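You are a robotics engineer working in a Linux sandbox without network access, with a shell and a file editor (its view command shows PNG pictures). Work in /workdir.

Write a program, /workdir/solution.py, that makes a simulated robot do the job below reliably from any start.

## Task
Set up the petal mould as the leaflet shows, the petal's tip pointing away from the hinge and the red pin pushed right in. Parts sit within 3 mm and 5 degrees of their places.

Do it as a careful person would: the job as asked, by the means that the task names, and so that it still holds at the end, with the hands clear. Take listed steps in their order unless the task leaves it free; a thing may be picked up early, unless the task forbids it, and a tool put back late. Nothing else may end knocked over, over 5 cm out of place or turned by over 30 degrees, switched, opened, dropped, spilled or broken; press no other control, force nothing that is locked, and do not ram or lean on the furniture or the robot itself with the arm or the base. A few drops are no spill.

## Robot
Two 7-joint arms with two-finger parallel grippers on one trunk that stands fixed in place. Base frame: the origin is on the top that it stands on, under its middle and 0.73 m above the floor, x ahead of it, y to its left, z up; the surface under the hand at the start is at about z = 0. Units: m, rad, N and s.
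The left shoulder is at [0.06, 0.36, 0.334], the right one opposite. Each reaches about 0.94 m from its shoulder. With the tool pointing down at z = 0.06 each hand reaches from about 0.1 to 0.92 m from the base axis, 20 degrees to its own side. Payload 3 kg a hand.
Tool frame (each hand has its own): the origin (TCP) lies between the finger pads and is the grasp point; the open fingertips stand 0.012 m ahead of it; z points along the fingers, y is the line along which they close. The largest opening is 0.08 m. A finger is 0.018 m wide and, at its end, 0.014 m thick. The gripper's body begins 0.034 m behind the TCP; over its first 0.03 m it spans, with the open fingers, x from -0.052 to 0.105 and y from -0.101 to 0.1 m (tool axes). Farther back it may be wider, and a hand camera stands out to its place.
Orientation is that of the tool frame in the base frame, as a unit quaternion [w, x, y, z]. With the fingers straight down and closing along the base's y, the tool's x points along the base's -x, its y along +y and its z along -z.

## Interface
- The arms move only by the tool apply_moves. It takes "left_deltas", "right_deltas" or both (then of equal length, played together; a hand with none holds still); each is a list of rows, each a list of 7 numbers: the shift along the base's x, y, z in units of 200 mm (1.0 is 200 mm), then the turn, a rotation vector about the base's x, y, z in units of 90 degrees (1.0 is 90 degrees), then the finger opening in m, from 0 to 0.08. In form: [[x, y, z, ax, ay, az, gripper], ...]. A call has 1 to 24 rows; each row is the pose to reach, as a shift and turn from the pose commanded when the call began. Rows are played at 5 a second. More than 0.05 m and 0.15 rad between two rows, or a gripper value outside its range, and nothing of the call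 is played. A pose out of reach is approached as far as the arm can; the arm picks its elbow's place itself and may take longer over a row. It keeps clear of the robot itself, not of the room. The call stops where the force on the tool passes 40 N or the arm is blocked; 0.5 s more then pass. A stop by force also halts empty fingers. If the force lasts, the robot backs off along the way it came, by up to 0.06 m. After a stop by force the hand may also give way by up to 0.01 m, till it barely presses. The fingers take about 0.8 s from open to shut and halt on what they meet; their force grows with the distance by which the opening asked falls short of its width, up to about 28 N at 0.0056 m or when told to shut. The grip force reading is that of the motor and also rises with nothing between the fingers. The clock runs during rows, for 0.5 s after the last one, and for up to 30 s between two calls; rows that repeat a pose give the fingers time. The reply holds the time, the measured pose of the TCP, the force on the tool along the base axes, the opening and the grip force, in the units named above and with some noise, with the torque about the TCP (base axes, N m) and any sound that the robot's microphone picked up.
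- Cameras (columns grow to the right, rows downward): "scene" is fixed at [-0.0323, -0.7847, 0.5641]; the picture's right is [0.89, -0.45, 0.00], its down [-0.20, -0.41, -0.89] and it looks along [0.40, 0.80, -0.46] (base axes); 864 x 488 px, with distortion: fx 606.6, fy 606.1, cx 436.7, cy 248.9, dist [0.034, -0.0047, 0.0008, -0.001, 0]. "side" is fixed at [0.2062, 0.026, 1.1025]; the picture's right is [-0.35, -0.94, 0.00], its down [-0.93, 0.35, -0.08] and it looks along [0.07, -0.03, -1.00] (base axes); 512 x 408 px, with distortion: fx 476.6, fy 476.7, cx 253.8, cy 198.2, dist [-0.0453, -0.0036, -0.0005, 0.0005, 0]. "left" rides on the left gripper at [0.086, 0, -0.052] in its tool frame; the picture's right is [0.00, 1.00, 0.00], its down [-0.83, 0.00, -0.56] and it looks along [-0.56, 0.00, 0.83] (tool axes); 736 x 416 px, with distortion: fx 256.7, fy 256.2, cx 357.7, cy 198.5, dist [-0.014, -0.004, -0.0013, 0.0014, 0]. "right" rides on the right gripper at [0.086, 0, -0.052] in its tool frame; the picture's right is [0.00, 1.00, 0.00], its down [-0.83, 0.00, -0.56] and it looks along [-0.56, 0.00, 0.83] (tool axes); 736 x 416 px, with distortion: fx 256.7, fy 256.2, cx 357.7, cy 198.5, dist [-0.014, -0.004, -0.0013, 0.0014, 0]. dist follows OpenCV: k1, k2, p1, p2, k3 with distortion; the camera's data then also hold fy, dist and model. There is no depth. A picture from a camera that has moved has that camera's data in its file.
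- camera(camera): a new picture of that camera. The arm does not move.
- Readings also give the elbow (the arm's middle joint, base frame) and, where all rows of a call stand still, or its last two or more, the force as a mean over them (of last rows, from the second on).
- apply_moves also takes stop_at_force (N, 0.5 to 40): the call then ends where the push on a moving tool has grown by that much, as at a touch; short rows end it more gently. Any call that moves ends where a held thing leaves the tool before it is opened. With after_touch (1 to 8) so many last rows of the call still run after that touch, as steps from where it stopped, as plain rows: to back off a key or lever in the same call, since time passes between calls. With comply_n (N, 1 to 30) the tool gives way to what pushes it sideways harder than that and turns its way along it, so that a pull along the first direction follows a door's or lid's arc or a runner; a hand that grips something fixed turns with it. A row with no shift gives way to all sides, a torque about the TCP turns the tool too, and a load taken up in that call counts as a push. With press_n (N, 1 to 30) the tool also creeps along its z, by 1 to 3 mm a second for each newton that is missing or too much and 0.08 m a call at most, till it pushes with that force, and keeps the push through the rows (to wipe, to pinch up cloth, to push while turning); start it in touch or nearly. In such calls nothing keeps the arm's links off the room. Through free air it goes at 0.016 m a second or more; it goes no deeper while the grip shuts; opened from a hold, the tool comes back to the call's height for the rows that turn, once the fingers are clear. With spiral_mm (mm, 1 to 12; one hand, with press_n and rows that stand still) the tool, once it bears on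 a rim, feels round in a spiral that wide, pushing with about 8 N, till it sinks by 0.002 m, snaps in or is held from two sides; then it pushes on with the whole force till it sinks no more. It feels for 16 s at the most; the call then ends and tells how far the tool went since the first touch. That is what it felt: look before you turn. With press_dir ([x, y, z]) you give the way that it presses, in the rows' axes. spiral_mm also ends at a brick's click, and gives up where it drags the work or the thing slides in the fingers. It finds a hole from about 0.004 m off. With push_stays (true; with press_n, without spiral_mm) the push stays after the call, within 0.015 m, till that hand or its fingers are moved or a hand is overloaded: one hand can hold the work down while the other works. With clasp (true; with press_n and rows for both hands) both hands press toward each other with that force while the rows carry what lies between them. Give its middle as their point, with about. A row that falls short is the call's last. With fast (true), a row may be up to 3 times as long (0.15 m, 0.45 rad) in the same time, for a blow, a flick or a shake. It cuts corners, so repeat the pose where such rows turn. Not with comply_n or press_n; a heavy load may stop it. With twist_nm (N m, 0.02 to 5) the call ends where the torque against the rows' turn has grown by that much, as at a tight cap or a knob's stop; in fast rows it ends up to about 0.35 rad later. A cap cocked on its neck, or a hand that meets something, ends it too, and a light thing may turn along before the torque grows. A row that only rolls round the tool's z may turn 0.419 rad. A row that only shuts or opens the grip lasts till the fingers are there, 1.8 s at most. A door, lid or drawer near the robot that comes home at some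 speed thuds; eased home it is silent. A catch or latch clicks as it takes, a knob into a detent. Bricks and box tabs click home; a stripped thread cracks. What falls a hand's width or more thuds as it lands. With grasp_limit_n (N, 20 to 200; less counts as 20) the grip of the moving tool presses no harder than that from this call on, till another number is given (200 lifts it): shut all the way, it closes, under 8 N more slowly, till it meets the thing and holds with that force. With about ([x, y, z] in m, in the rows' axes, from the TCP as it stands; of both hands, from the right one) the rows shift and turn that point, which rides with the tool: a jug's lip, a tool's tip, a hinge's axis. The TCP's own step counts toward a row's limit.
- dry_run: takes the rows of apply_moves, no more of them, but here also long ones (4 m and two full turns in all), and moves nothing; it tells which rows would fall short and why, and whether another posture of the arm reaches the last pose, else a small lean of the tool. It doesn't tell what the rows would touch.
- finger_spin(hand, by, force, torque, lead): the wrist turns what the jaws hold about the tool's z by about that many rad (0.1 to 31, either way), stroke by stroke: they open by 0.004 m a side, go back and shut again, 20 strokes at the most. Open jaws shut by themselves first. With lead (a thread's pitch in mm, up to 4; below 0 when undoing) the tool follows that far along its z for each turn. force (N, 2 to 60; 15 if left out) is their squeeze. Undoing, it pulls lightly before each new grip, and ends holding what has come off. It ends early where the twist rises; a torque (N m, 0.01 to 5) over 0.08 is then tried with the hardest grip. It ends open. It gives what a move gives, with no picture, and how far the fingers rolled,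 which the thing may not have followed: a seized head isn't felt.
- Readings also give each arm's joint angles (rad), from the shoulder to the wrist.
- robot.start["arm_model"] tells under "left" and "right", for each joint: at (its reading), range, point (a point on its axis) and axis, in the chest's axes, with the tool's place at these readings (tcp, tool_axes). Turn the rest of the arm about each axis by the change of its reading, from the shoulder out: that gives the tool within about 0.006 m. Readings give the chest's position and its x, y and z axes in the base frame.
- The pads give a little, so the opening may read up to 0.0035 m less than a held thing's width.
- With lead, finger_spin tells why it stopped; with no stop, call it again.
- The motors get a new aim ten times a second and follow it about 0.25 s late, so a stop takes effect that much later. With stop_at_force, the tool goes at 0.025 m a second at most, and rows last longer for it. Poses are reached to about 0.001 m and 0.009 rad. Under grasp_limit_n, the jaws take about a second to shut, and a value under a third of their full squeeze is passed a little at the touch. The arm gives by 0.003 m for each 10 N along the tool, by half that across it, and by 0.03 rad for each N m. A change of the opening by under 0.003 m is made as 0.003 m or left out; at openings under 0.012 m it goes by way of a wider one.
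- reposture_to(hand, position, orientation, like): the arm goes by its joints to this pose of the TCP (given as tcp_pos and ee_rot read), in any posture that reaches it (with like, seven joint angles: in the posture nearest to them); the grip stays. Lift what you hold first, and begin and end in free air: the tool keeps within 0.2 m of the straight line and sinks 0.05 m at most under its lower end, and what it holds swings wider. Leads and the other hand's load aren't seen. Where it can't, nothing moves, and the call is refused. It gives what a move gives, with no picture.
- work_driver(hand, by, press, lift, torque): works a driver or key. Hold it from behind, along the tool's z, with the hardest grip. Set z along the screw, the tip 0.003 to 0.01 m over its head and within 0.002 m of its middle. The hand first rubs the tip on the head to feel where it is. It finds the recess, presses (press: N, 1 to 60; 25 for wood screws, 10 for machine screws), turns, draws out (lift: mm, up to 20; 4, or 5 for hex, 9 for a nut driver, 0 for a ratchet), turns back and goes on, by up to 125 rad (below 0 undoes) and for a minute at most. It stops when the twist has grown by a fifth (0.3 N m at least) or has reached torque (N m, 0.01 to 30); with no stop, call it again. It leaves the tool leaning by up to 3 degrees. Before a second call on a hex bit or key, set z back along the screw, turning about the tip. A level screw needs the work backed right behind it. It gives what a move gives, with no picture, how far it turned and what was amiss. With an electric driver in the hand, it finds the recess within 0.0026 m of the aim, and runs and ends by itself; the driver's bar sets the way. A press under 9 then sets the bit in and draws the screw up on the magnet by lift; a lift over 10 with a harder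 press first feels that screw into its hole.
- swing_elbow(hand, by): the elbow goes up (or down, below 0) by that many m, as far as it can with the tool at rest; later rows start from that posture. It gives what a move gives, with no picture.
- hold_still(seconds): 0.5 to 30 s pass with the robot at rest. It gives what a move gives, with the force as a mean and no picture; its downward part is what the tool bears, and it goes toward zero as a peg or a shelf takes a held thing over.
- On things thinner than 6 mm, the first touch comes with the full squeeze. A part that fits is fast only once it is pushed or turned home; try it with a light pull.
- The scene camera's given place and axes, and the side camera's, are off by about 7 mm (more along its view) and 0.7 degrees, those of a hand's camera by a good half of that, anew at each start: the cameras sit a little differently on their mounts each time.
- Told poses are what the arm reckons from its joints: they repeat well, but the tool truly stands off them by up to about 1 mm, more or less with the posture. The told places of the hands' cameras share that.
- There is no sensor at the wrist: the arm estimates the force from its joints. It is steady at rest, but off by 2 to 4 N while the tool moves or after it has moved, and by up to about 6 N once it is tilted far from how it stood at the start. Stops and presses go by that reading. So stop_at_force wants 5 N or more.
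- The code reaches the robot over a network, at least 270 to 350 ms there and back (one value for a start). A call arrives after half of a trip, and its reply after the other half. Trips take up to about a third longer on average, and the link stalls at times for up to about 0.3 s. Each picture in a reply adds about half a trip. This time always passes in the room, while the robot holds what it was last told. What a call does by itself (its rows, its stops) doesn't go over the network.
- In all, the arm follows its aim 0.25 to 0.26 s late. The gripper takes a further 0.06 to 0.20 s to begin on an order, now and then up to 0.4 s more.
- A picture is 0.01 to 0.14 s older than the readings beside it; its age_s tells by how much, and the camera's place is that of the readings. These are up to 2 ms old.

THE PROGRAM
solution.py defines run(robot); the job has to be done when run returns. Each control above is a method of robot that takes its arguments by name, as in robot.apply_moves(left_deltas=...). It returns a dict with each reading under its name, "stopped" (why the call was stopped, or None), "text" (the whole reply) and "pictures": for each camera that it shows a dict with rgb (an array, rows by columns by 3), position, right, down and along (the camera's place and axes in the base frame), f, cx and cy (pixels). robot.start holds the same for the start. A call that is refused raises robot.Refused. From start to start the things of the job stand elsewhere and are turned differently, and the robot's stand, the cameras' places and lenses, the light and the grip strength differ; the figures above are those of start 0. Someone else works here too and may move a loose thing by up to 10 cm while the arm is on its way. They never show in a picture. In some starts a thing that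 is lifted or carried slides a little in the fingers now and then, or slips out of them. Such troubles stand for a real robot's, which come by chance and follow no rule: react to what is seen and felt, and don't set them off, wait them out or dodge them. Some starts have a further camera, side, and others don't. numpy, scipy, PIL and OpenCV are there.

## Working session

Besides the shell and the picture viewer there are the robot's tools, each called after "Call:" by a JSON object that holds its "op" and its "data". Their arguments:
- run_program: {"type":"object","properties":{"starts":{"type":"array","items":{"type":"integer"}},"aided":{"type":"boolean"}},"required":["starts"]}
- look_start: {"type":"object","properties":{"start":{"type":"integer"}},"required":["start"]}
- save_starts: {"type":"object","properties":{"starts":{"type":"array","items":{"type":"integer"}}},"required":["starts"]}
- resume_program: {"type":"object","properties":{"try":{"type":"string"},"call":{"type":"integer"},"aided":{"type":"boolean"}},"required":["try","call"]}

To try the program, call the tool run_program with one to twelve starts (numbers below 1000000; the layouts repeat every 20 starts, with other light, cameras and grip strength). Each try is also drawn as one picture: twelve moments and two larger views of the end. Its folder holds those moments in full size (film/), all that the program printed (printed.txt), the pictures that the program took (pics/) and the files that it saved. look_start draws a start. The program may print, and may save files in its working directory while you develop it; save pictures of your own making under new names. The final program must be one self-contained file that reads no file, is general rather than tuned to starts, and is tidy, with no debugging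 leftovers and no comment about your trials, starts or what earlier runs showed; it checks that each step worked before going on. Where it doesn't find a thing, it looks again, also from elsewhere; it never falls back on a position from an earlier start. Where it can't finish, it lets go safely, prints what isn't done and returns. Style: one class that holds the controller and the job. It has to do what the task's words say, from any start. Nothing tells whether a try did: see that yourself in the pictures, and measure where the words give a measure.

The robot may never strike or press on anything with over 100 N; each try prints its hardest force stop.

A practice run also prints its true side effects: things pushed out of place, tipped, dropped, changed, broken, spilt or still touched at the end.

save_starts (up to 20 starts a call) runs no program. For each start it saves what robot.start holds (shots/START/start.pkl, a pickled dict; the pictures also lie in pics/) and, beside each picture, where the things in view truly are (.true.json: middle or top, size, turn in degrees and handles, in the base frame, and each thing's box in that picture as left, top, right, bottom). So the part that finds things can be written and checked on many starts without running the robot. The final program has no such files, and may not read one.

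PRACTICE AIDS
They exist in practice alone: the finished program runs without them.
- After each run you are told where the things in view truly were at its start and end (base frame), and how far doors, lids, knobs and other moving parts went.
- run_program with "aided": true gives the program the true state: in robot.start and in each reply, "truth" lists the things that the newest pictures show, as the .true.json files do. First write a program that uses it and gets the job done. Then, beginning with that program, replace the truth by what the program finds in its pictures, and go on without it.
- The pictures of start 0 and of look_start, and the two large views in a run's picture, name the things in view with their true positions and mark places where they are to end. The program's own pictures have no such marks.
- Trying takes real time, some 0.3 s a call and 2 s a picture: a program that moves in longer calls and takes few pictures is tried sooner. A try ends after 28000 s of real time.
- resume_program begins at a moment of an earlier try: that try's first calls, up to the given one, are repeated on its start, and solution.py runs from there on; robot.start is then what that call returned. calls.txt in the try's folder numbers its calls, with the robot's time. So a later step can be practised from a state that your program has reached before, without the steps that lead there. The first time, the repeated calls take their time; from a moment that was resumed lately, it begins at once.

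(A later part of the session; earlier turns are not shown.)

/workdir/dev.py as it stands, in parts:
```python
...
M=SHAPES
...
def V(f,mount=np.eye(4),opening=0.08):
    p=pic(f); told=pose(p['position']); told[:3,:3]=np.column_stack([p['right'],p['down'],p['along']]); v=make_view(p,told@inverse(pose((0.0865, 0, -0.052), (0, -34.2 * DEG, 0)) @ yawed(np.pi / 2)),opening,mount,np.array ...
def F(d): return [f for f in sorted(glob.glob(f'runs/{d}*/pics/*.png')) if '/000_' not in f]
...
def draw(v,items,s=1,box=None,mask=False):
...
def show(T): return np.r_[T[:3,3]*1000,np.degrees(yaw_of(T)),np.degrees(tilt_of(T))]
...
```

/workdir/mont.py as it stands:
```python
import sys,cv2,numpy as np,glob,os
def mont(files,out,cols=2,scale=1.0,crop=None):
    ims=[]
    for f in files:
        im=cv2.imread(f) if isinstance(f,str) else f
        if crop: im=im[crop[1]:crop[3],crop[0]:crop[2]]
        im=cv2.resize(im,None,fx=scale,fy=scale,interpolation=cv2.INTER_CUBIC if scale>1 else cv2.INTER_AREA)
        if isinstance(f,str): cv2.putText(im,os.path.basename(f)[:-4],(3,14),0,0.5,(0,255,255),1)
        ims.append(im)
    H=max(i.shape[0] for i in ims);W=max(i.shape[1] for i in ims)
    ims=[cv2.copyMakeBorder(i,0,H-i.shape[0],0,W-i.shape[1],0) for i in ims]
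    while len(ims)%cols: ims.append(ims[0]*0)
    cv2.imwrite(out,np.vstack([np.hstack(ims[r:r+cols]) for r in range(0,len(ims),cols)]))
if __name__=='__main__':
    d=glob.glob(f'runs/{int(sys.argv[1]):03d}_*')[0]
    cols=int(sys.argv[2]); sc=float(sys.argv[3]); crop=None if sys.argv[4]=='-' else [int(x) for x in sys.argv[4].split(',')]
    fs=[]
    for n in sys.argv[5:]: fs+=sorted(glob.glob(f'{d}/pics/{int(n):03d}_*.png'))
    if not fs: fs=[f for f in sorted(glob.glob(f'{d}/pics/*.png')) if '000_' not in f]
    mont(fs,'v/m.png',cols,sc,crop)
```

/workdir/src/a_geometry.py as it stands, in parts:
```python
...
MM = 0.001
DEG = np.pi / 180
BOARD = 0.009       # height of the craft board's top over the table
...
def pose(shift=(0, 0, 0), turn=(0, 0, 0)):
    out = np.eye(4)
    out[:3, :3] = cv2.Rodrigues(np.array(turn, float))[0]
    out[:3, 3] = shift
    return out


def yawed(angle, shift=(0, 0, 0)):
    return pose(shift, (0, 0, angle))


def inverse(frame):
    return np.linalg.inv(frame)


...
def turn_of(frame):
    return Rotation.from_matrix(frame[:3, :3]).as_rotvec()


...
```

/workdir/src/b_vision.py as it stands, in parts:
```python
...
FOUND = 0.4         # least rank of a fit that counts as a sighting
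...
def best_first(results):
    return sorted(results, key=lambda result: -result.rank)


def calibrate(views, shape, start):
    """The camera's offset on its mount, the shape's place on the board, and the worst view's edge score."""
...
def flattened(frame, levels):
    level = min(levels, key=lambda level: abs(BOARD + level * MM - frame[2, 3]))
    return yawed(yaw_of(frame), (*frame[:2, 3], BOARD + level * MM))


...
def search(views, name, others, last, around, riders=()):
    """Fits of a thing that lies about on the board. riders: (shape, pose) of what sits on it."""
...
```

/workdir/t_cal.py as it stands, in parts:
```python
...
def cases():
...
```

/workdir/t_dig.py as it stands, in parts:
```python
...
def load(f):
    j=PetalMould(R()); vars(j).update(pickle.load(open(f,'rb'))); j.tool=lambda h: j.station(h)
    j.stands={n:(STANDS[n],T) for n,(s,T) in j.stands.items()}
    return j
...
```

```bash
cd /workdir && grep -E "calibrated|spot base" runs/022_start84/log.txt | cut -c1-200; ls runs/022_start84/pics | head -30; grep -h calibrated runs/0[12]*/log.txt | awk '{print $NF}' | sort -n | head -20 | tr '\n' ' '; sed -n 1,423p src/b_vision.py
```

```text
[6 9s] spot base 6 [263.7, 30.7, 9.9, 0.1, 0.1, -89.8] rank 0.59 e 0.64 c 1.00 s 0.70 
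[7 9s] spot base 7 [272.0, 26.2, 9.4, 0.2, 0.0, -90.1] rank 0.57 e 0.61 c 1.00 s 0.79 MOVED
[11 51s] calibrated left [3.9, -2.8, 9.1, -0.1, 0.1, -0.3] [274.5, 35.3, 9.0, -0.0, -0.0, -90.0] 0.82
[14 59s] spot base 14 [263.8, 30.7, 9.8, 0.1, 0.1, -89.9] rank 0.58 e 0.64 c 1.00 s 0.70 MOVED
[18 70s] calibrated right [-1.3, -7.6, 6.0, -0.3, -0.0, 0.8] [265.6, 26.1, 9.0, -0.0, -0.0, -90.0] 0.43
[21 78s] spot base 21 [264.7, 30.9, 9.8, 0.2, 0.1, -89.4] rank 0.68 e 0.73 c 1.00 s 0.73 
[25 89s] calibrated right [0.3, -8.9, 5.4, -0.3, 0.0, 0.9] [264.0, 28.1, 9.0, -0.0, -0.0, -90.1] 0.37
[28 98s] spot base 28 [263.8, 30.6, 10.0, 0.1, 0.2, -89.7] rank 0.61 e 0.66 c 1.00 s 0.72 
[32 108s] calibrated right [-1.0, -6.6, 6.4, -0.3, 0.0, 0.9] [266.6, 26.9, 9.0, -0.0, -0.0, -90.1] 0.41
000_left.json
000_left.png
000_right.json
000_right.png
000_scene.json
000_scene.png
000_side.json
000_side.png
006_left.json
006_left.png
007_right.json
007_right.png
008_left.json
008_left.png
012_left.json
012_left.png
014_left.json
014_left.png
019_right.json
019_right.png
022_right.json
022_right.png
024_right.json
024_right.png
029_right.json
029_right.png
032_right.json
032_right.png
034_right.json
034_right.png
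0.37 0.41 0.43 0.76 0.78 0.79 0.79 0.79 0.79 0.79 0.8 0.8 0.8 0.8 0.8 0.81 0.81 0.81 0.81 0.82 

# ---------------------------------------------------------------- vision

# Ranges of log(R/G), log(B/G) and log(G), with the board's blue at (-0.30, 0.31, 0).
COLOURS = {
    "pale": ((-0.10, 0.14), (-0.18, 0.10), (0.10, 2.0)),
    "black": ((-0.12, 0.14), (-0.15, 0.12), (-3.0, 0.05)),
    "steel": ((-0.14, 0.18), (-0.22, 0.16), (-0.8, 2.0)),
    "brass": ((0.02, 0.35), (-1.60, -0.15), (0.0, 2.0)),
    "bright": ((-0.10, 0.30), (-1.60, 0.10), (0.10, 2.0)),
    "beech": ((0.10, 0.34), (-0.55, -0.18), (-0.05, 1.2)),
    "brown": ((0.27, 0.60), (-0.55, -0.12), (-1.5, 0.25)),
    "purple": ((0.35, 1.20), (0.22, 0.90), (-2.0, 0.6)),
    "red": ((0.62, 2.00), (-0.40, 0.15), (-2.0, 0.6)),
    "blue": ((-0.60, -0.16), (0.16, 0.60), (-1.2, 0.8)),
}
FOUND = 0.4         # least rank of a fit that counts as a sighting
NUDGES = np.array(spots((0, 3, -3), (0, 3, -3), (0,))) * MM     # fresh starts for a fit that may be one edge off
CELL = 0.0025       # grain of the plan in which things are searched for
PLAN_X, PLAN_Y = np.arange(0.10, 0.72, CELL), np.arange(-0.68, 0.72, CELL)


def slack_of(shift, turn):
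    return np.r_[np.array(shift) * MM, np.array(turn) * DEG]


LYING = slack_of((6, 6, 0.3), (0.1, 0.1, 6))
TILTED = slack_of((4, 4, 4), (4, 4, 3))
ASKEW = slack_of((10, 10, 12), (12, 12, 8))
GRIPPED = slack_of((4, 0.7, 3), (0.5, 3, 0.7))
SEATED = slack_of((0.7, 0.7, 0.1), (0.05, 0.05, 0.7))


def looks(colour, height, outlines, yaws, levels=(0,), doubts=(0,), pivot=0, tumbles=()):
    """How a thing looks from above: outlines at a height over its origin, which lies at one of the levels.

    doubts: turns about the pivot, a place on its X axis, that the outlines hardly tell apart.
    tumbles: the poses, from its upright one, in which it can rest on its side.
    """
    about = pose((pivot * MM, 0, 0))
    return SimpleNamespace(colour=colour, height=height, outlines=outlines, yaws=yaws, levels=levels, tumbles=tumbles,
                           doubts=[about @ yawed(doubt * DEG) @ inverse(about) for doubt in doubts])


def on_its_side(width, height, yaws=(0,)):
    return [yawed(yaw * DEG) @ pose(np.array([0, side * height, width]) * MM / 2, (side * np.pi / 2, 0, 0))
            for yaw, side in product(yaws, (1, -1))]


PLATE, EITHER_WAY = rectangle(-70, 70, -28, 28), (0, 180)
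LOOKS = {
    "base": looks("pale", 14.4, [rectangle(-130, 130, -55, 55)], range(0, 180, 5), doubts=EITHER_WAY),
    "leaflet": looks("pale", 2, [rectangle(1, 16, -210, 210)], np.arange(-30, 31, 1.5), levels=(-9,)),
    "plunger": looks("purple", 24, [petal()], range(0, 360, 8), doubts=EITHER_WAY, tumbles=on_its_side(43, 28)),
    "pin": looks("red", 0, [rectangle(-32, -13, -9, 9), rectangle(-12, 30, -4, 4)], range(0, 360, 5),
                 levels=(18, 8, -1), doubts=(0, 6, -6), pivot=-22),
    "sieve": looks("bright", 6, [PLATE], range(0, 180, 6), levels=(10, 0)),
    "grid": looks("black", 8, [PLATE], range(0, 180, 6), levels=(10, 0)),
    "weight": looks("black", 25.6, [circle(22)], [0], tumbles=on_its_side(44, 26, range(0, 180, 30))[::2]),
    "lever": looks("brown", 20, [rectangle(-106, 106, -8, 8)], range(0, 180, 3), doubts=EITHER_WAY,
                   tumbles=on_its_side(16, 20)),
    "deckle": looks("beech", 20, [PLATE, petal(1.5)], range(0, 360, 6), doubts=EITHER_WAY,
                    tumbles=on_its_side(56, 20)),
}


def make_view(picture, tool, opening, mount, blue):
    """Prepares a hand camera's picture. `blue` is the board's colour if the board is out of sight."""
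    left, _, right = np.linalg.svd(np.column_stack([picture["right"], picture["down"], picture["along"]]))
    told = pose(picture["position"])
    told[:3, :3] = left @ right
    rgb = picture["rgb"].astype(np.float32)
    soft = cv2.GaussianBlur(rgb, (0, 0), 0.9) + 4
    bluish = (soft[..., 2] > 1.25 * soft[..., 0]) & (soft[..., 2] > 1.06 * soft[..., 1]) & (soft[..., 1] > soft[..., 0])
    if bluish.mean() > 0.04:
        blue = np.median(soft[bluish], axis=0)
    red, green, blueness = np.log(soft / blue).transpose(2, 0, 1)
    view = SimpleNamespace(
        told=told, tool=tool, camera=told @ mount, blue=blue,
        image=cv2.GaussianBlur(rgb, (0, 0), 0.6) * np.float32(88 / blue[1]),
        tone=np.stack([red - green - 0.30, blueness - green + 0.31, green], axis=2).astype(np.float32),
        focal=np.array([picture["f"], picture.get("fy", picture["f"])]),
        middle=np.array([picture["cx"], picture["cy"]]), dist=np.array(picture.get("dist", np.zeros(5))))
    hidden = np.ones(rgb.shape[:2], np.uint8)
    hidden[5:int(0.925 * len(rgb)), 5:-5] = 0
    for x0, x1, y0, y1, z0, z1 in finger_boxes(max(opening - 2 * MM, 0)):
        corners = np.array(spots((x0 - 1, x1 + 1), (y0, y1 + 3 * np.sign(y1)), (z0, z1 + 1.5))) * MM
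        cv2.fillConvexPoly(hidden, cv2.convexHull(project(view, carried(view.tool, corners)).astype(np.int32)), 1)
    view.free = (1 - hidden).astype(np.float32)
    return view


def project(view, points, camera=None):
    camera = view.camera if camera is None else camera
    local = (points - camera[:3, 3]) @ camera[:3, :3]
    flat = np.clip(local[..., :2] / np.maximum(local[..., 2:], 1e-4), -2, 2)
    x, y = flat[..., 0], flat[..., 1]
    k1, k2, p1, p2, k3 = view.dist
    r2 = x * x + y * y
    gain = 1 + r2 * (k1 + r2 * (k2 + r2 * k3))
    bent = np.stack([x * gain + 2 * p1 * x * y + p2 * (r2 + 2 * x * x),
                     y * gain + 2 * p2 * x * y + p1 * (r2 + 2 * y * y)], axis=-1)
    return bent * view.focal + view.middle


def sample(image, pixels, method=cv2.INTER_LINEAR):
    shape = pixels.shape[:-1] + image.shape[2:]
    if not pixels.size:
        return np.zeros(shape, np.float32)
    table = pixels.astype(np.float32).reshape(len(pixels), -1, 2)
    return cv2.remap(image, table, None, method).reshape(shape)


def likeness(tone, colour):
    low, high = np.array(COLOURS[colour], np.float32).T
    outside = np.maximum(low - tone, tone - high) / np.array([0.08, 0.08, 0.2], np.float32)
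    return np.clip(1 - outside.max(-1), 0, 1)


def passage(planes, start, ray):
    """The shares of their length at which rays enter and leave a convex solid."""
    normals, offsets = planes
    slope = ray @ normals.T
    cut = (offsets - 0.15 * MM - start @ normals.T) / np.where(np.abs(slope) < 1e-12, 1e-12, slope)
    return np.where(slope < 0, cut, 0).max(1), np.where(slope >= 0, cut, 1).min(1)


def in_sight(view, points, things):
    """Which points are in the picture and hidden neither by the hand nor by the things."""
    seen = sample(view.free, project(view, points)) > 0.99
    for shape, frame in things:
        index = np.flatnonzero(seen)
        into = inverse(frame)
        start = carried(into, points[index])
        ray = carried(into, view.camera[:3, 3]) - start
        for planes in shape.planes:
            enter, leave = passage(planes, start, ray)
            hidden = enter < leave
            if shape.bore:
                bore_enter, bore_leave = passage(shape.bore, start, ray)
                hidden &= (bore_enter > enter) | (bore_leave < leave)
            seen[index[hidden]] = False
    return seen


def shown_edges(view, shape, frame, others):
    """Indices of the edge points that show and have no parallel edge close by, and the share in sight."""
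    sight = unit(carried(inverse(frame), view.camera[:3, 3]) - shape.points)
    a, b = (sight * shape.face1).sum(1), (sight * shape.face2).sum(1)
    index = np.flatnonzero(np.where(shape.rounded, a * b < 0, np.maximum(a, b) > 0.05))
    facing = len(index)
    index = index[in_sight(view, carried(frame, shape.points[index]), [(shape, frame), *others])]
    share = len(index) / facing
    if len(index) > 1:
        pixels, along = edge_pixels(view, shape, frame, index)
        i, j = cKDTree(pixels).query_pairs(4.0, output_type="ndarray").T
        step = pixels[j] - pixels[i]
        spacing = np.abs(step[:, 0] * along[i, 1] - step[:, 1] * along[i, 0])
        crowded = (np.abs((along[i] * along[j]).sum(1)) > 0.9) & (spacing > 0.7) & (spacing < 2.2)
        index = np.delete(index, np.r_[i[crowded], j[crowded]])
    return index, share


def edge_pixels(view, shape, frame, index):
    pixels = project(view, carried(frame, shape.points[index]))
    ahead = project(view, carried(frame, shape.points[index] + 0.1 * MM * shape.along[index]))
    return pixels, unit(ahead - pixels)


def match_edges(view, shape, frame, index, span):
    """Finds the picture's edge across each model point: its pixel, normal, offset and strength.

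    Span and offset count pixels, or thirds of a millimetre for points so near that a pixel is less.
    """
    pixels, along = edge_pixels(view, shape, frame, index)
    depth = carried(inverse(view.camera) @ frame, shape.points[index])[:, 2:]
    zoom = np.maximum(1, view.focal[0] * MM / 3 / depth)
    across = np.c_[-along[:, 1], along[:, 0]] * zoom
    steps = np.arange(-span - 1, span + 1.01, 0.5)
    line = pixels[:, None] + steps[:, None] * across[:, None]
    profile = sum(sample(view.image, line + side * along[:, None], cv2.INTER_CUBIC) for side in (-1.2, 0, 1.2)) / 3
    slope = np.linalg.norm(profile[:, 2:] - profile[:, :-2], axis=2)
    inner, offsets = slope[:, 1:-1], steps[2:-2]
    peaks = (inner > slope[:, :-2]) & (inner >= slope[:, 2:])
    merit = np.where(peaks, np.sqrt(inner) * np.exp(-0.5 * (offsets / (0.7 * span)) ** 2) * (inner > 3), 0)
    best, rows = merit.argmax(1), np.arange(len(index))
    before, top, after = (slope[rows, best + k] for k in range(3))
    offset = offsets[best] + np.clip(0.25 * (before - after) / np.minimum(before - 2 * top + after, -1e-6), -0.5, 0.5)
    strength = np.clip((top - 2.5) / 6, 0, 1) * (merit.max(1) > 0)
    return pixels + offset[:, None] * across, across / zoom ** 2, offset, strength


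def robust_step(residuals, size, weights, prior, scale):
    """One robust least-squares solve; `prior` gives further, plain residuals."""
    def total(change):
        miss = residuals(change) / scale
        return np.r_[0.5 * weights * np.sign(miss) * np.sqrt(np.log1p(miss ** 2)), prior(change)]
    return least_squares(total, np.zeros(size), method="lm", x_scale=MM, max_nfev=12 * size).x


def misses(view, frame, points, found, across, camera=None):
    return ((project(view, carried(frame, points), camera) - found) * across).sum(1)


def fit(views, shape, start, slack, others=(), spans=(8, 5, 3, 2, 1.5), pivot=np.eye(4)):
    """Fits a shape to one or more views. `slack` is the start's uncertainty along and about the pivot's axes."""
    total = np.zeros(6)

    def placed(change):
        return start @ pivot @ pose(change[:3], change[3:]) @ inverse(pivot)

    for span in spans:
        frame, matches, weights = placed(total), [], []
        for view in views:
            index, _ = shown_edges(view, shape, frame, others)
            if len(index) >= 10:
                found, across, _, strength = match_edges(view, shape, frame, index, span)
                matches.append((view, shape.points[index], found, across))
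                weights.append(strength)
        if not matches:
            break

        def residuals(change):
            moved = placed(total + change)
            return np.concatenate([misses(view, moved, *match) for view, *match in matches])

        total = total + robust_step(residuals, 6, np.concatenate(weights), lambda change: (total + change) / slack,
                                    max(0.5, span / 3))
    rank, edges, colour, share = np.mean([judge(view, shape, placed(total), others) for view in views], axis=0)
    result = SimpleNamespace(pose=placed(total), rank=rank, edges=edges, colour=colour, share=share)  #dev
    result.view = views[-1]  #dev
    return result  #dev
    #final return SimpleNamespace(pose=placed(total), rank=rank, edges=edges, colour=colour, share=share)


def judge(view, shape, frame, others=()):
    """How well a view bears out a pose, each from 0 to 1: in all, by edges, by colours, and the share in sight."""
    index, share = shown_edges(view, shape, frame, others)
    if len(index) < 10:
        return 0.0, 0.0, 0.0, share
    _, _, offset, strength = match_edges(view, shape, frame, index, 1.5)
    edges = (strength * np.exp(-0.5 * (offset / 0.8) ** 2)).mean()
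    votes = []
    for colour, places in shape.paint:
        places = carried(frame, places)
        places = places[in_sight(view, places, others)]
        votes.extend(likeness(sample(view.tone, project(view, places)), colour))
    colour = np.mean(votes) if votes else 0.7
    return edges * colour * share ** 0.25, edges, colour, share


def best_first(results):
    return sorted(results, key=lambda result: -result.rank)


def calibrate(views, shape, start):
    """The camera's offset on its mount, the shape's place on the board, and the worst view's edge score."""
    slack = np.r_[np.full(3, 4 * MM), np.full(3, 0.4 * DEG), 0.05, 0.05, 0.3]

    def state(change):
        return pose(change[:3], change[3:6]), pose((change[6], change[7], 0)) @ start @ yawed(change[8])

    def refined(total, spans):
        for span in spans:
            mount, frame = state(total)
            matches = []
            for view in views:
                view.camera = view.told @ mount
                index, _ = shown_edges(view, shape, frame, ())
                if span > 6:
                    index = index[shape.rounded[index]]
                matches.append((view, shape.points[index], *match_edges(view, shape, frame, index, span)))

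            def residuals(change):
                offset, place = state(total + change)
                return np.concatenate([misses(view, place, *match[:3], view.told @ offset) for view, *match in matches])

            total = total + robust_step(residuals, 9, 0.4 * np.concatenate([match[5] for match in matches]),
                                        lambda change: (total + change) / slack, max(0.5, span / 3))
        return total

    def scored(total):
        mount, frame = state(total)
        for view in views:
            view.camera = view.told @ mount
        return mount, frame, min(judge(view, shape, frame)[1] for view in views)

    rough = refined(np.zeros(9), (12, 9, 7, 5, 4))
    nudges = [np.r_[shift @ views[0].told[:3, :3], 0, 0, 0, shift[:2], 0] for shift in NUDGES]
    return max((scored(refined(rough + nudge, (4, 3, 2, 1.5, 1.5))) for nudge in nudges), key=lambda result: result[2])


def plan_picture(view, xs, ys, height, colour, things):
    """The view laid flat on a level plane: likeness to a colour and the lie of its edges."""
    pixels = project(view, np.stack([*np.meshgrid(xs, ys), np.full((len(ys), len(xs)), height)], axis=2))
    free = view.free.copy()
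    for shape, frame in things:
        corners = carried(frame, shape.sparse)
        corners = corners[carried(inverse(view.camera), corners)[:, 2] > 0.02]
        if len(corners) > 2:
            cv2.fillConvexPoly(free, cv2.convexHull(project(view, corners).astype(np.int32)), 0)
    valid = cv2.erode((sample(free, pixels) > 0.99).astype(np.float32), np.ones((3, 3)))
    tone = sample(view.tone, pixels)
    dx, dy = (cv2.Sobel(tone, cv2.CV_32F, *order, scale=1 / 8) for order in ((1, 0), (0, 1)))
    energy = (dx * dx + dy * dy).sum(2) + 0.05 ** 2
    layers = [likeness(tone, colour), (dx * dx - dy * dy).sum(2) / energy, 2 * (dx * dy).sum(2) / energy]
    return np.stack(layers, axis=2) * valid[..., None]


def board_extent(views):
    """The least and the greatest (x, y) of the blue board."""
    blue = np.max([plan_picture(view, PLAN_X, PLAN_Y, BOARD, "blue", ())[..., 0] for view in views], axis=0)
    rows, columns = np.nonzero(cv2.erode(blue, np.ones((5, 5))) > 0.8)
    return np.percentile(np.c_[PLAN_X[columns], PLAN_Y[rows]], (0.3, 99.7), axis=0)


def stencil(outlines, yaw):
    """What plan_picture gives for the first outline filled with colour and edges along all of them."""
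    outlines = [carried(yawed(yaw), lifted(o, 0))[:, :2] * MM / CELL for o in outlines]
    half = int(max(np.abs(o).max() for o in outlines)) + 5
    inside = np.zeros((2 * half + 1,) * 2, np.uint8)
    for outline, value in zip(outlines, (1, 0)):
        cv2.fillPoly(inside, [np.round((outline + half) * 16).astype(np.int32)], value, shift=4)
    around = cv2.dilate(inside, np.ones((7, 7))) - inside
    layers = np.zeros(inside.shape + (3,), np.float32)
    layers[..., 0] = inside / inside.sum() - around / around.sum()
    count = 0
    for outline in outlines:
        for a, b in zip(outline, np.roll(outline, -1, 0)):
            angle = 2 * np.arctan2(a[0] - b[0], b[1] - a[1])
            for x, y in np.round(np.linspace(a, b, int(np.linalg.norm(b - a)) + 2)[:-1]).astype(int) + half:
                layers[y, x, 1:] += np.cos(angle), np.sin(angle)
                count += 1
    layers[..., 1:] /= count
    return layers


def likely_places(view, look, level, things, around=None):
    """The flat poses at which a thing's outlines match a view best, anywhere or around a pose."""
    xs, ys = PLAN_X, PLAN_Y
    if around is not None:
        radius = 0.12 + MM * np.abs(look.outlines[0]).max()
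        xs, ys = (np.arange(middle - radius, middle + radius, CELL) for middle in around[:2, 3])
    layers = plan_picture(view, xs, ys, level + look.height * MM, look.colour, things)
    if layers[..., 0].sum() < 10:
        return []
    best, best_yaw = np.zeros((2, len(ys), len(xs)), np.float32)
    for yaw in np.array(look.yaws) * DEG:
        pattern = stencil(look.outlines, yaw)
        padded = cv2.copyMakeBorder(layers, *[len(pattern) // 2] * 4, cv2.BORDER_CONSTANT)
        match = cv2.matchTemplate(padded, pattern, cv2.TM_CCORR)
        best_yaw[match > best] = yaw
        best = np.maximum(best, match)
    places = []
    while len(places) < 3 and best.max() > 0.4:
        row, column = np.unravel_index(best.argmax(), best.shape)
        places.append(yawed(best_yaw[row, column], (xs[column], ys[row], level)))
        cv2.circle(best, (int(column), int(row)), 6, 0, -1)
    return places


def flattened(frame, levels):
    level = min(levels, key=lambda level: abs(BOARD + level * MM - frame[2, 3]))
    return yawed(yaw_of(frame), (*frame[:2, 3], BOARD + level * MM))


def fit_loose(views, shape, start, slack, others):
    """A fit that may leave the level. It ranks lower, the more so if it sinks into something."""
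    result = fit(views, shape, start, slack, others)
    sunk = min(lowest(shape.sparse, result.pose), clearance(shape, result.pose, others, 0))
    result.rank += 0.02 * min(0, sunk / MM + 3) - 0.1
    return result


def search(views, name, others, last, around, riders=()):
    """Fits of a thing that lies about on the board. riders: (shape, pose) of what sits on it."""
    look, shape = LOOKS[name], SHAPES[name]
    starts = [] if last is None else [flattened(last, look.levels)]
    for level in look.levels:
        starts += likely_places(views[-1], look, BOARD + level * MM, others, around)
    results = [fit(views, shape, start, LYING, others + [(rider, start @ on) for rider, on in riders])
               for start in [start @ doubt for start in starts for doubt in look.doubts]]
    for result in results:
        result.rank -= 0.06 * (abs(result.pose[2, 3] - BOARD - look.levels[0] * MM) > 3 * MM)
    if name in SEATS:
        starts = [result.pose for result in best_first(results)[:3]]
        if all(result.rank < 0.88 for result in results):
            starts += [start @ doubt @ tumble for start, doubt, tumble in product(starts[:1], look.doubts, look.tumbles)]
        starts += [] if last is None else [last]
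        results += [fit_loose(views, shape, start, TILTED, others) for start in starts]
    return results


def search_askew(views, name, others, around):
    """Fits of a part that lies at a slant, or on top of the mould."""
    look, shape = LOOKS[name], SHAPES[name]
    places = [place for level in (8, 28, 50, 75, 105)
              for place in likely_places(views[-1], look, BOARD + level * MM, (), around)[:2]]
    slants = [pose(turn=np.array(turn) * DEG) for turn in ((0, 0, 0), (20, 0, 0), (-20, 0, 0), (0, 14, 0), (0, -14, 0))]
    starts = [place @ doubt @ slant for place, doubt, slant in product(places, look.doubts, slants)]
    starts += [flattened(place, (0,)) @ doubt @ tumble for place, doubt, tumble in product(places[:3], look.doubts, look.tumbles)]
    rough = [fit(views, shape, start, ASKEW, others, (10, 6, 4)) for start in starts]
    return [fit_loose(views, shape, result.pose, ASKEW, others) for result in best_first(rough)[:6]]


def fit_gripped(view, shape, last, others):
    """Fits a part that is free to slide and to pitch in the fingers. `last` is its pose in the tool's frame."""
    def attempt(x, y, pitch, spans):
        start = view.tool @ pose((x * MM, y * MM, 0), (0, pitch * DEG, 0)) @ last
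        return fit([view], shape, start, GRIPPED, others, spans, inverse(last))

    def worth(result):
        gap, turn = apart(view.tool, result.pose @ inverse(last))
        return result.edges * (1 + result.colour) / 2 * result.share ** 0.25 - 0.004 * (gap / MM + turn / DEG)

    results = [attempt(0, 0, 0, (8, 5, 3, 2, 1.5))]
    if results[0].edges < 0.75 or not near(view.tool, results[0].pose @ inverse(last), 2 * MM, 2 * DEG):
        rough = [attempt(*start, (10, 6, 4)) for start in product((0, 5, -5), (1, -1), (0, 4, -4, 9, -9))]
        for result in sorted(rough, key=worth)[-4:]:
            held = inverse(view.tool) @ result.pose
            results.append(fit([view], shape, result.pose, GRIPPED, others, (5, 3, 2, 1.5), inverse(held)))
    return max(results, key=worth)
```

```bash
cd /workdir && cat t_cal.py; cat dev.py; cat runs/022_start84/calls.txt | sed -n 10,24p | cut -c1-150; sed -n 12,24p runs/022_start84/log.txt | cut -c1-150
```

```text
from dev import *
import re,sys
from multiprocessing import Pool
def cases():
    for d in sorted(glob.glob('runs/01[5-9]_*')+glob.glob('runs/02*')):
        if not glob.glob(d+'/log.txt'): continue
        L=open(d+'/log.txt').read().split('\n')
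        cams=[int(l.split()[0]) for l in open(d+'/calls.txt') if 'camera' in l]
        pics=[f for f in sorted(glob.glob(d+'/pics/*.png'),key=lambda f:int(f.split('/')[-1].split('_')[0])) if '/000_' not in f]
        last=None
        for l in L:
            m=re.search(r'spot base (\d+) \[(.*?)\]',l)
            if m: last=(int(m[1]),np.array(eval('['+m[2]+']')))
            m=re.search(r'^\[(\d+) .*calibrated (\w+)',l)
            if m:
                k=cams.index(last[0]); k2=cams.index(int(m[1]))
                yield d.split('/')[1],m[2],[pics[i-len(cams)] for i in range(k,k2+1)],last[1]
def one(c):
    name,hand,files,s=c
    views=[V(f) for f in files]
    start=yawed(s[5]*DEG,(s[0]*MM,s[1]*MM,BOARD)); t=time.time()
    mount,base,q=calibrate(views,M['base'],start)
    for v in views: v.camera=v.told@mount
    e=base[:2,3]*1000-(275,35+50*round((base[1,3]-0.035)/0.05))
    return f'{name} {hand[0]} mount {np.round(np.r_[mount[:3,3]*1000,turn_of(mount)/DEG],1)} err {np.round(e,1)} q {q:.2f} {[round(float(judge(v,M["base"],base).edges),2) for v in views]} {time.time()-t:.1f}s',np.hypot(*e)
if __name__=='__main__':
    with Pool(2) as p: R=p.map(one,list(cases()))
    for s,e in R:
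        if e>float(sys.argv[1]): print(s)
    print(len(R),'rms',np.sqrt(np.mean([e*e for s,e in R])))
import json,glob,cv2,numpy as np,time
np.set_printoptions(suppress=True,precision=2,linewidth=200)
exec(open('src/a_geometry.py').read()+open('src/b_vision.py').read()+open('src/c_job.py').read())
from mont import mont
M=SHAPES
def pic(f):
    j=json.load(open(f[:-4]+'.json')); j['rgb']=cv2.imread(f)[...,::-1].copy(); return j
def V(f,mount=np.eye(4),opening=0.08):
    p=pic(f); told=pose(p['position']); told[:3,:3]=np.column_stack([p['right'],p['down'],p['along']]); v=make_view(p,told@inverse(pose((0.0865, 0, -0.052), (0, -34.2 * DEG, 0)) @ yawed(np.pi / 2)),opening,mount,np.array([67.,88,113])); v.bgr=p['rgb'][...,::-1].copy(); v.name=f.split('/')[-1][:-4]; v.file=f; return v
def F(d): return [f for f in sorted(glob.glob(f'runs/{d}*/pics/*.png')) if '/000_' not in f]
NAMES={'drain grid':'grid','wire sieve plate':'sieve','petal deckle':'deckle','petal plunger':'plunger','press lever':'lever','hinge pin':'pin','iron weight':'weight','mould base':'base','petal mould leaflet':'leaflet'}
def truth(i):
    d={}
    for f in glob.glob(f'shots/{i%20}/pics/*.true.json'):
        for t in json.load(open(f))['things']:
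            if t['name'] in NAMES:
                n=NAMES[t['name']]; c=np.array(t['centre'],float)
                if n!='pin': c[2]-=t['size'][2]/2
                d[n]=yawed(0 if n=='pin' else np.radians(t['yaw']),c)
    d['leaflet']=d['leaflet']@yawed(np.pi/2)@pose((-0.0965,0,0))
    d['base']=yawed(-np.pi/2,(0.275,d['grid'][1,3]-0.285,0.009))
    return d
def draw(v,items,s=1,box=None,mask=False):
    im=v.bgr.copy()
    if mask: im[(v.free<0.5)&(cv2.dilate(v.free,np.ones((3,3)))>0.5)]=(0,0,255)
    box=np.array(box if box is not None else (0,0,736,416))
    im=cv2.resize(im[box[1]:box[3],box[0]:box[2]],None,fx=s,fy=s,interpolation=cv2.INTER_CUBIC)
    for k,(sh,T) in enumerate(items):
        i,_=shown_edges(v,sh,T,[it for j,it in enumerate(items) if j!=k])
        for u in (project(v,carried(T,sh.points[i]))-box[:2]+0.5)*s-0.5: cv2.circle(im,(int(u[0]*16),int(u[1]*16)),8,(0,255,0),-1,cv2.LINE_AA,4)
    cv2.putText(im,v.name,(3,14),0,0.5,(0,255,255),1); return im
def show(T): return np.r_[T[:3,3]*1000,np.degrees(yaw_of(T)),np.degrees(tilt_of(T))]
import pickle
def RV(run,n):
    """view n of a run with its calibrated camera, and the items fitted in it"""
    d=glob.glob(f'runs/{int(run):03d}_*')[0] if str(run).isdigit() else glob.glob(f'runs/{run}')[0]
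    S=[s for s in pickle.load(open(d+'/shots.pkl','rb')) if s[0]==n]
    cams=[int(l.split()[0]) for l in open(d+'/calls.txt') if 'camera' in l]
    pics=[f for f in sorted(glob.glob(d+'/pics/*.png'),key=lambda f:int(f.split('/')[-1].split('_')[0])) if '/000_' not in f]
    v=V(pics[cams.index(n)-len(cams)],opening=S[0][2] if S else 0.08); items={}
    for s in S:
        v.camera=s[1]; items.update(dict(s[3]))
        if len(s)>4: v.tool=s[4]
    v.name=str(n); return v,items
10 51.0 s apply_moves
11 51.4 s camera
12 56.5 s apply_moves
13 59.3 s reposture_to
14 59.7 s camera
15 65.4 s apply_moves
16 65.7 s camera
17 70.3 s apply_moves
18 70.7 s camera
19 76.4 s apply_moves
20 78.5 s reposture_to
21 78.9 s camera
22 84.3 s apply_moves
23 84.7 s camera
24 89.2 s apply_moves
[6 9s] spot lever 6 [443.6, -339.2, 9.0, -0.0, -0.0, 107.2] rank 0.90 e 0.90 c 1.00 s 0.99 
[6 9s] spot deckle 5 [468.3, 317.6, 17.0, -1.2, -0.1, 99.4] rank 0.80 e 0.95 c 1.00 s 0.77 
[7 9s] spot base 7 [272.0, 26.2, 9.4, 0.2, 0.0, -90.1] rank 0.57 e 0.61 c 1.00 s 0.79 MOVED
[8 46s]   move left 14 [286.0, 25.9, 170.5, -0.0, -169.9, 0.2] err [-1.0, -0.3, 0.5, -0.1, 0.1, 0.0] F [0.2, -0.3, -0.5] w 0.0801 q [0.69, -0.09, 0.25
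[10 51s]   move left 17 [272.3, 26.1, 169.9, -127.4, -127.0, -0.0] err [0.3, -0.1, -0.1, 0.1, 0.1, -0.2] F [0.2, 0.3, 0.7] w 0.0801 q [0.8, -0.15, 0.2
[11 51s] calibrated left [3.9, -2.8, 9.1, -0.1, 0.1, -0.3] [274.5, 35.3, 9.0, -0.0, -0.0, -90.0] 0.82
[12 56s]   move left 5 [271.7, 26.2, 210.1, -127.3, -127.1, -0.0] err [-0.3, 0.0, 0.1, 0.1, 0.1, -0.1] F [0.3, 1.0, 0.4] w 0.0801 q [0.81, -0.26, 0.21
[13 59s]   reposture left [0.2, -0.2, -0.0, -0.0, -0.1, 0.1] q [0.3, -0.5, -0.24, 2.66, -0.09, 1.23, 0.15] ; 
[14 59s] spot base 14 [263.8, 30.7, 9.8, 0.1, 0.1, -89.9] rank 0.58 e 0.64 c 1.00 s 0.70 MOVED
[15 65s]   move right 14 [277.9, 30.8, 170.1, -0.0, -169.8, -0.2] err [-0.9, 0.1, 0.1, 0.1, 0.2, -0.0] F [-0.7, 0.3, -0.2] w 0.0801 q [0.72, 0.02, 0.3
[17 70s]   move right 17 [263.4, 30.7, 170.1, 127.3, -127.1, 0.2] err [-0.4, -0.0, 0.1, -0.2, -0.0, 0.1] F [1.0, 0.7, -0.4] w 0.0801 q [0.74, -0.03, 0
[18 70s] calibrated right [-1.3, -7.6, 6.0, -0.3, -0.0, 0.8] [265.6, 26.1, 9.0, -0.0, -0.0, -90.0] 0.43
[19 76s]   move right 5 [263.2, 30.1, 209.8, 127.2, -127.0, 0.2] err [-0.6, -0.6, -0.2, -0.2, 0.1, 0.1] F [0.3, -0.2, 0.5] w 0.0801 q [0.74, -0.13, 0.
```

```bash
cd /workdir && cat > t1.py <<'E'
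from dev import *
fs=F('022_start84')[2:]
print(fs[:6])
vs=[V(f) for f in fs[3:6]]
true=yawed(-np.pi/2,(0.275,0.035,0.009))
for v in vs:
    r=best_first(search([v],'base',[],None,None))[0]; print(show(r.pose),r.rank,r.edges)
for st in (true,):
    m,b,q=calibrate(vs,M['base'],st); print(np.r_[m[:3,3]*1000,turn_of(m)/DEG],show(b),q)
for v in vs: v.camera=v.told
cv2.imwrite('v/m.png',np.vstack([draw(v,[(M['base'],true)]) for v in vs]))
E
python3 t1.py; grep -h calibrated runs/0[12]*/log.txt | sed -E 's/.*calibrated (left|right) \[([^]]*)\].*/\2/' | python3 -c "
import sys,numpy as np
a=np.array([eval(l) for l in sys.stdin]); print(len(a),a.std(0).round(2),a.mean(0).round(2),np.abs(a).max(0))"
```

```text
['runs/022_start84/pics/008_left.png', 'runs/022_start84/pics/012_left.png', 'runs/022_start84/pics/014_left.png', 'runs/022_start84/pics/019_right.png', 'runs/022_start84/pics/022_right.png', 'runs/022_start84/pics/024_right.png']
[264.53  35.16   8.98 -89.3    0.09] 0.6036386030391804 0.6550509669885592
[270.38  23.7    8.89 -89.72   0.07] 0.3574230933358307 0.360702091878293
[281.17  33.77   9.21 -89.62   0.15] 0.5279822610690607 0.5428203048581234
[ 7.21  0.15  9.58 -0.33  0.09  0.89] [274.1   35.1    9.   -90.06   0.  ] 0.8498778246762326
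78 [2.06 2.87 4.75 0.23 0.21 0.29] [ 0.16 -0.67 -0.39 -0.02  0.01  0.09] [6.4 8.9 9.3 0.5 0.5 0.9]
```

View /workdir/v/m.png

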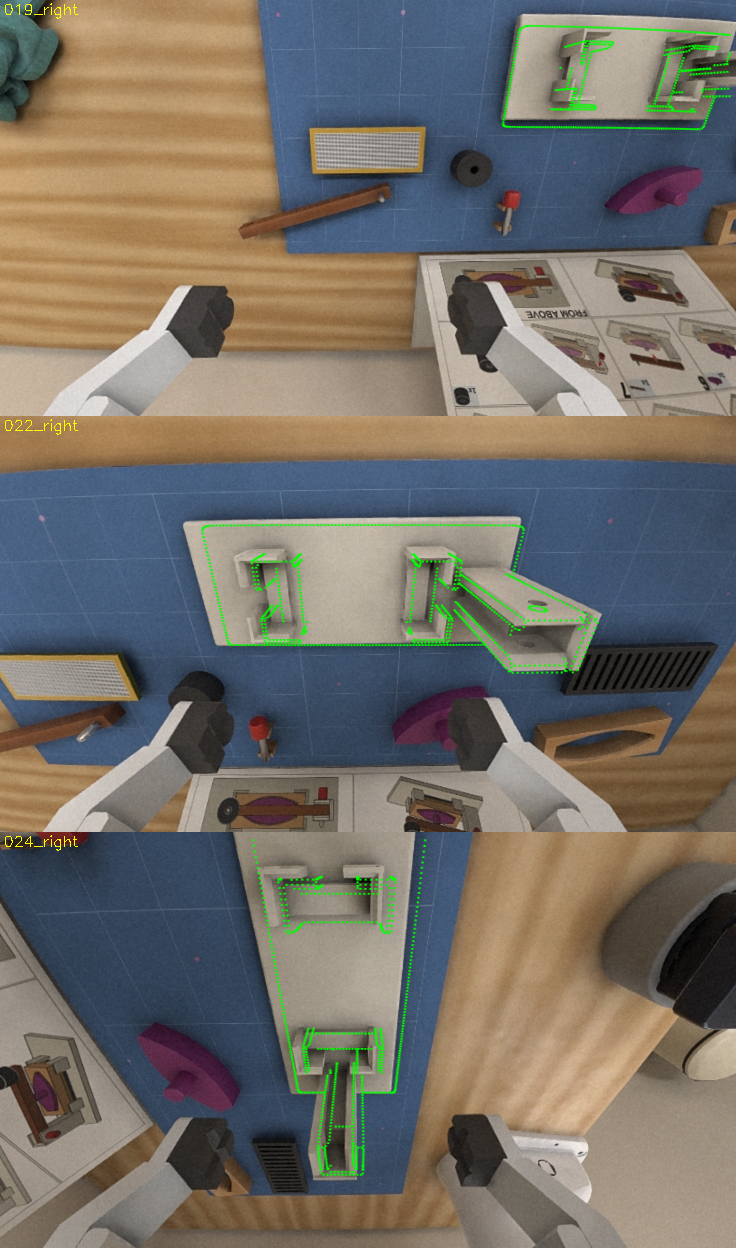

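```bash
cd /workdir && nproc && cat > t_cal2.py <<'E'
from dev import *
import t_cal,sys,os
from multiprocessing import Pool
def prep(c):
    name,hand,files,s=c
    views=[V(f) for f in files]
    true=yawed(-np.pi/2,(0.275,0.035+0.05*round((s[1]-35)/50),BOARD))
    m,b,q=calibrate(views,M['base'],true)
    return name,hand,files,m,b,q
def one(a):
    (name,hand,files,m,b,q),seed=a
    rng=np.random.default_rng(seed)
    off=pose(rng.normal(size=3)*np.array([3,3,5])*float(sys.argv[1])*MM,rng.normal(size=3)*0.3*float(sys.argv[1])*DEG)
    views=[V(f) for f in files]
    for v in views: v.told=v.told@m@inverse(off); v.camera=v.told
    t=time.time()
    r=best_first(search(views[:1],'base',[],None,None))[0]
    m2,b2,q2=calibrate(views,M['base'],flattened(r.pose,(0,)))
    e=np.linalg.norm(b2[:3,3]-b[:3,3])*1000
    return f'{name} {hand} off {np.round(np.r_[off[:3,3]*1000,turn_of(off)/DEG],1)} spot {r.rank:.2f} err {e:.1f} q {q2:.2f}/{q:.2f}',e,r.rank,time.time()-t
if __name__=='__main__':
    with Pool(2) as p:
        if not os.path.exists('cal.pkl'): pickle.dump(p.map(prep,list(t_cal.cases())),open('cal.pkl','wb'))
        C=[c for c in pickle.load(open('cal.pkl','rb')) if c[-1]>0.7]
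        R=p.map(one,[(c,i+1000*int(sys.argv[2])) for i,c in enumerate(C)])
    for s,e,r,t in R:
        if e>0.7 or r<FOUND: print(s)
    print(len(R),'bad',sum(e>0.7 for s,e,r,t in R),'time',np.mean([t for *_,t in R]))
E
time python3 t_cal2.py 1.6 0
```

```text
2
015_start41 right off [ 1.7  3.9  2.6 -0.6  0.4  0.2] spot 0.70 err 6.1 q 0.35/0.80
015_start44 right off [  9.8 -12.3   3.3  -0.3  -0.2  -0.1] spot 0.55 err 7.2 q 0.53/0.86
015_start46 left off [  5.1   8.5 -20.4  -0.1   0.5   0.6] spot 0.46 err 2.8 q 0.28/0.83
015_start50 left off [ -8.3  -6.4 -10.9  -0.2  -1.1  -0.1] spot 0.39 err 11.2 q 0.35/0.76
015_start50 right off [ -3.9   1.2 -13.3   0.3   0.5  -0.2] spot 0.40 err 4.4 q 0.28/0.79
015_start53 left off [-0.   5.   5.9  0.3  0.8 -0.6] spot 0.56 err 10.8 q 0.41/0.81
015_start53 right off [  8.8 -14.8   7.7   0.    0.6   0.2] spot 0.66 err 12.4 q 0.41/0.85
016_start60 left off [-2.9  3.   8.3  0.5  0.9 -0.2] spot 0.56 err 10.0 q 0.56/0.84
016_start63 left off [-1.7  5.8 11.2  0.2  0.2 -0.2] spot 0.57 err 5.4 q 0.39/0.84
016_start63 right off [  1.7   7.3 -14.3   0.8  -0.   -0.4] spot 0.46 err 9.2 q 0.38/0.86
016_start67 left off [ -6.7  -5.8 -10.4  -0.3   0.7  -0.8] spot 0.70 err 3.8 q 0.56/0.86
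017_start37 left off [ -9.2 -14.5   9.2   0.8   0.6  -0.2] spot 0.46 err 11.6 q 0.40/0.80
017_start37 right off [ 6.   3.7  7.7 -0.5  0.4 -0.1] spot 0.74 err 5.9 q 0.36/0.86
017_start39 left off [ 7.6  3.6 -7.8 -0.1 -0.1  1.1] spot 0.60 err 10.7 q 0.47/0.85
017_start72 left off [-0.2 -6.  20.6  0.2  0.3 -0.1] spot 0.42 err 4.4 q 0.36/0.84
019_start39 right off [  4.3  -2.2 -10.5   0.3   0.5   0.3] spot 0.46 err 20.5 q 0.38/0.86
019_start45 left off [6.9 0.7 2.2 0.4 0.2 0.7] spot 0.66 err 10.7 q 0.40/0.76
019_start52 left off [-5.5 -5.1 -6.1  0.4 -0.5 -0.5] spot 0.54 err 8.7 q 0.43/0.79
020_start62 left off [-2.4  5.8 -2.2  0.4 -0.6 -0.7] spot 0.56 err 10.7 q 0.45/0.85
020_start62 right off [ -3.2   0.5 -15.2  -0.9  -0.7  -0.4] spot 0.51 err 1.6 q 0.56/0.81
020_start63 right off [ 2.7  6.6  1.9 -0.7  0.1  0.1] spot 0.82 err 10.5 q 0.37/0.86
020_start67 right off [-2.8 -3.   0.6  0.6 -0.2 -0.5] spot 0.73 err 5.8 q 0.38/0.82
021_start83 left off [-4.7 -0.9 10.   0.8 -0.2  0.6] spot 0.58 err 8.6 q 0.39/0.84
021_start83 right off [  4.  -14.3  -2.4   0.7  -0.6   0. ] spot 0.65 err 18.8 q 0.38/0.86
021_start88 left off [ -2.8   0.4 -16.9  -0.7  -0.4  -0.1] spot 0.41 err 19.5 q 0.36/0.83
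021_start88 right off [-4.8  7.7 15.4 -0.  -0.4 -0.3] spot 0.45 err 18.0 q 0.45/0.87
022_start82 left off [-4.9 -7.1 -3.8 -0.2 -0.4 -0.1] spot 0.67 err 5.6 q 0.53/0.86
022_start82 right off [  3.4  11.1 -13.3  -0.    0.6   0.5] spot 0.43 err 13.9 q 0.34/0.82
022_start84 right off [-5.3  0.9  9.9 -0.8 -0.3 -0.4] spot 0.53 err 7.1 q 0.54/0.85
022_start86 left off [9.  4.1 5.7 0.  0.6 0.4] spot 0.60 err 3.4 q 0.54/0.86
022_start86 right off [ 3.4  1.6 21.3 -0.5 -0.8  0.5] spot 0.38 err 10.0 q 0.33/0.87
70 bad 31 time 4.9942411695207864
real	4m53.619s
user	9m28.351s
sys	0m1.477s
```

```bash
cd /workdir && cat ed.py | head -40; sed -i 's/rough = refined(np.zeros(9), (12, 9, 7, 5, 4))/rough = refined(np.zeros(9), (30, 22, 16, 12, 9, 7, 5, 4))/' src/b_vision.py && time python3 t_cal2.py 1.6 0
```

```text
import re
class F:
    def __init__(s,p): s.p='src/'+p; s.s=open(s.p).read()
    def rep(s,a,b,n=1):
        assert s.s.count(a)==n,(a,s.s.count(a)); s.s=s.s.replace(a,b)
    def method(s,name,new):
        m=re.search(r'    def '+name+r'\(self.*?(?=\n    def |\n    # ---|\n\nRESUME)',s.s,re.S)
        s.s=s.s[:m.start()]+new.strip('\n')+'\n'+s.s[m.end():]
    def func(s,name,new):
        m=re.search(r'^def '+name+r'\(.*?(?=\n\n\n|\Z)',s.s,re.S|re.M)
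        s.s=s.s[:m.start()]+new.strip('\n')+s.s[m.end():]
    def save(s): open(s.p,'w').write(s.s if s.s.endswith('\n') else s.s+'\n')
015_start46 left off [  5.1   8.5 -20.4  -0.1   0.5   0.6] spot 0.46 err 1.4 q 0.32/0.83
015_start50 left off [ -8.3  -6.4 -10.9  -0.2  -1.1  -0.1] spot 0.39 err 11.3 q 0.35/0.76
015_start50 right off [ -3.9   1.2 -13.3   0.3   0.5  -0.2] spot 0.40 err 0.0 q 0.79/0.79
015_start53 left off [-0.   5.   5.9  0.3  0.8 -0.6] spot 0.56 err 10.8 q 0.41/0.81
015_start53 right off [  8.8 -14.8   7.7   0.    0.6   0.2] spot 0.66 err 12.5 q 0.40/0.85
016_start60 left off [-2.9  3.   8.3  0.5  0.9 -0.2] spot 0.56 err 7.0 q 0.41/0.84
016_start63 left off [-1.7  5.8 11.2  0.2  0.2 -0.2] spot 0.57 err 3.5 q 0.38/0.84
017_start37 left off [ -9.2 -14.5   9.2   0.8   0.6  -0.2] spot 0.46 err 8.3 q 0.49/0.80
017_start72 left off [-0.2 -6.  20.6  0.2  0.3 -0.1] spot 0.42 err 3.5 q 0.39/0.84
019_start52 left off [-5.5 -5.1 -6.1  0.4 -0.5 -0.5] spot 0.54 err 2.9 q 0.56/0.79
021_start83 left off [-4.7 -0.9 10.   0.8 -0.2  0.6] spot 0.58 err 10.0 q 0.55/0.84
021_start83 right off [  4.  -14.3  -2.4   0.7  -0.6   0. ] spot 0.65 err 7.3 q 0.50/0.86
021_start88 right off [-4.8  7.7 15.4 -0.  -0.4 -0.3] spot 0.45 err 10.3 q 0.47/0.87
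022_start82 left off [-4.9 -7.1 -3.8 -0.2 -0.4 -0.1] spot 0.67 err 5.6 q 0.53/0.86
022_start84 right off [-5.3  0.9  9.9 -0.8 -0.3 -0.4] spot 0.53 err 4.7 q 0.57/0.85
022_start86 left off [9.  4.1 5.7 0.  0.6 0.4] spot 0.60 err 3.4 q 0.55/0.86
022_start86 right off [ 3.4  1.6 21.3 -0.5 -0.8  0.5] spot 0.38 err 7.6 q 0.36/0.87
70 bad 16 time 5.426093901906695
real	3m18.726s
user	6m21.780s
sys	0m0.543s
```

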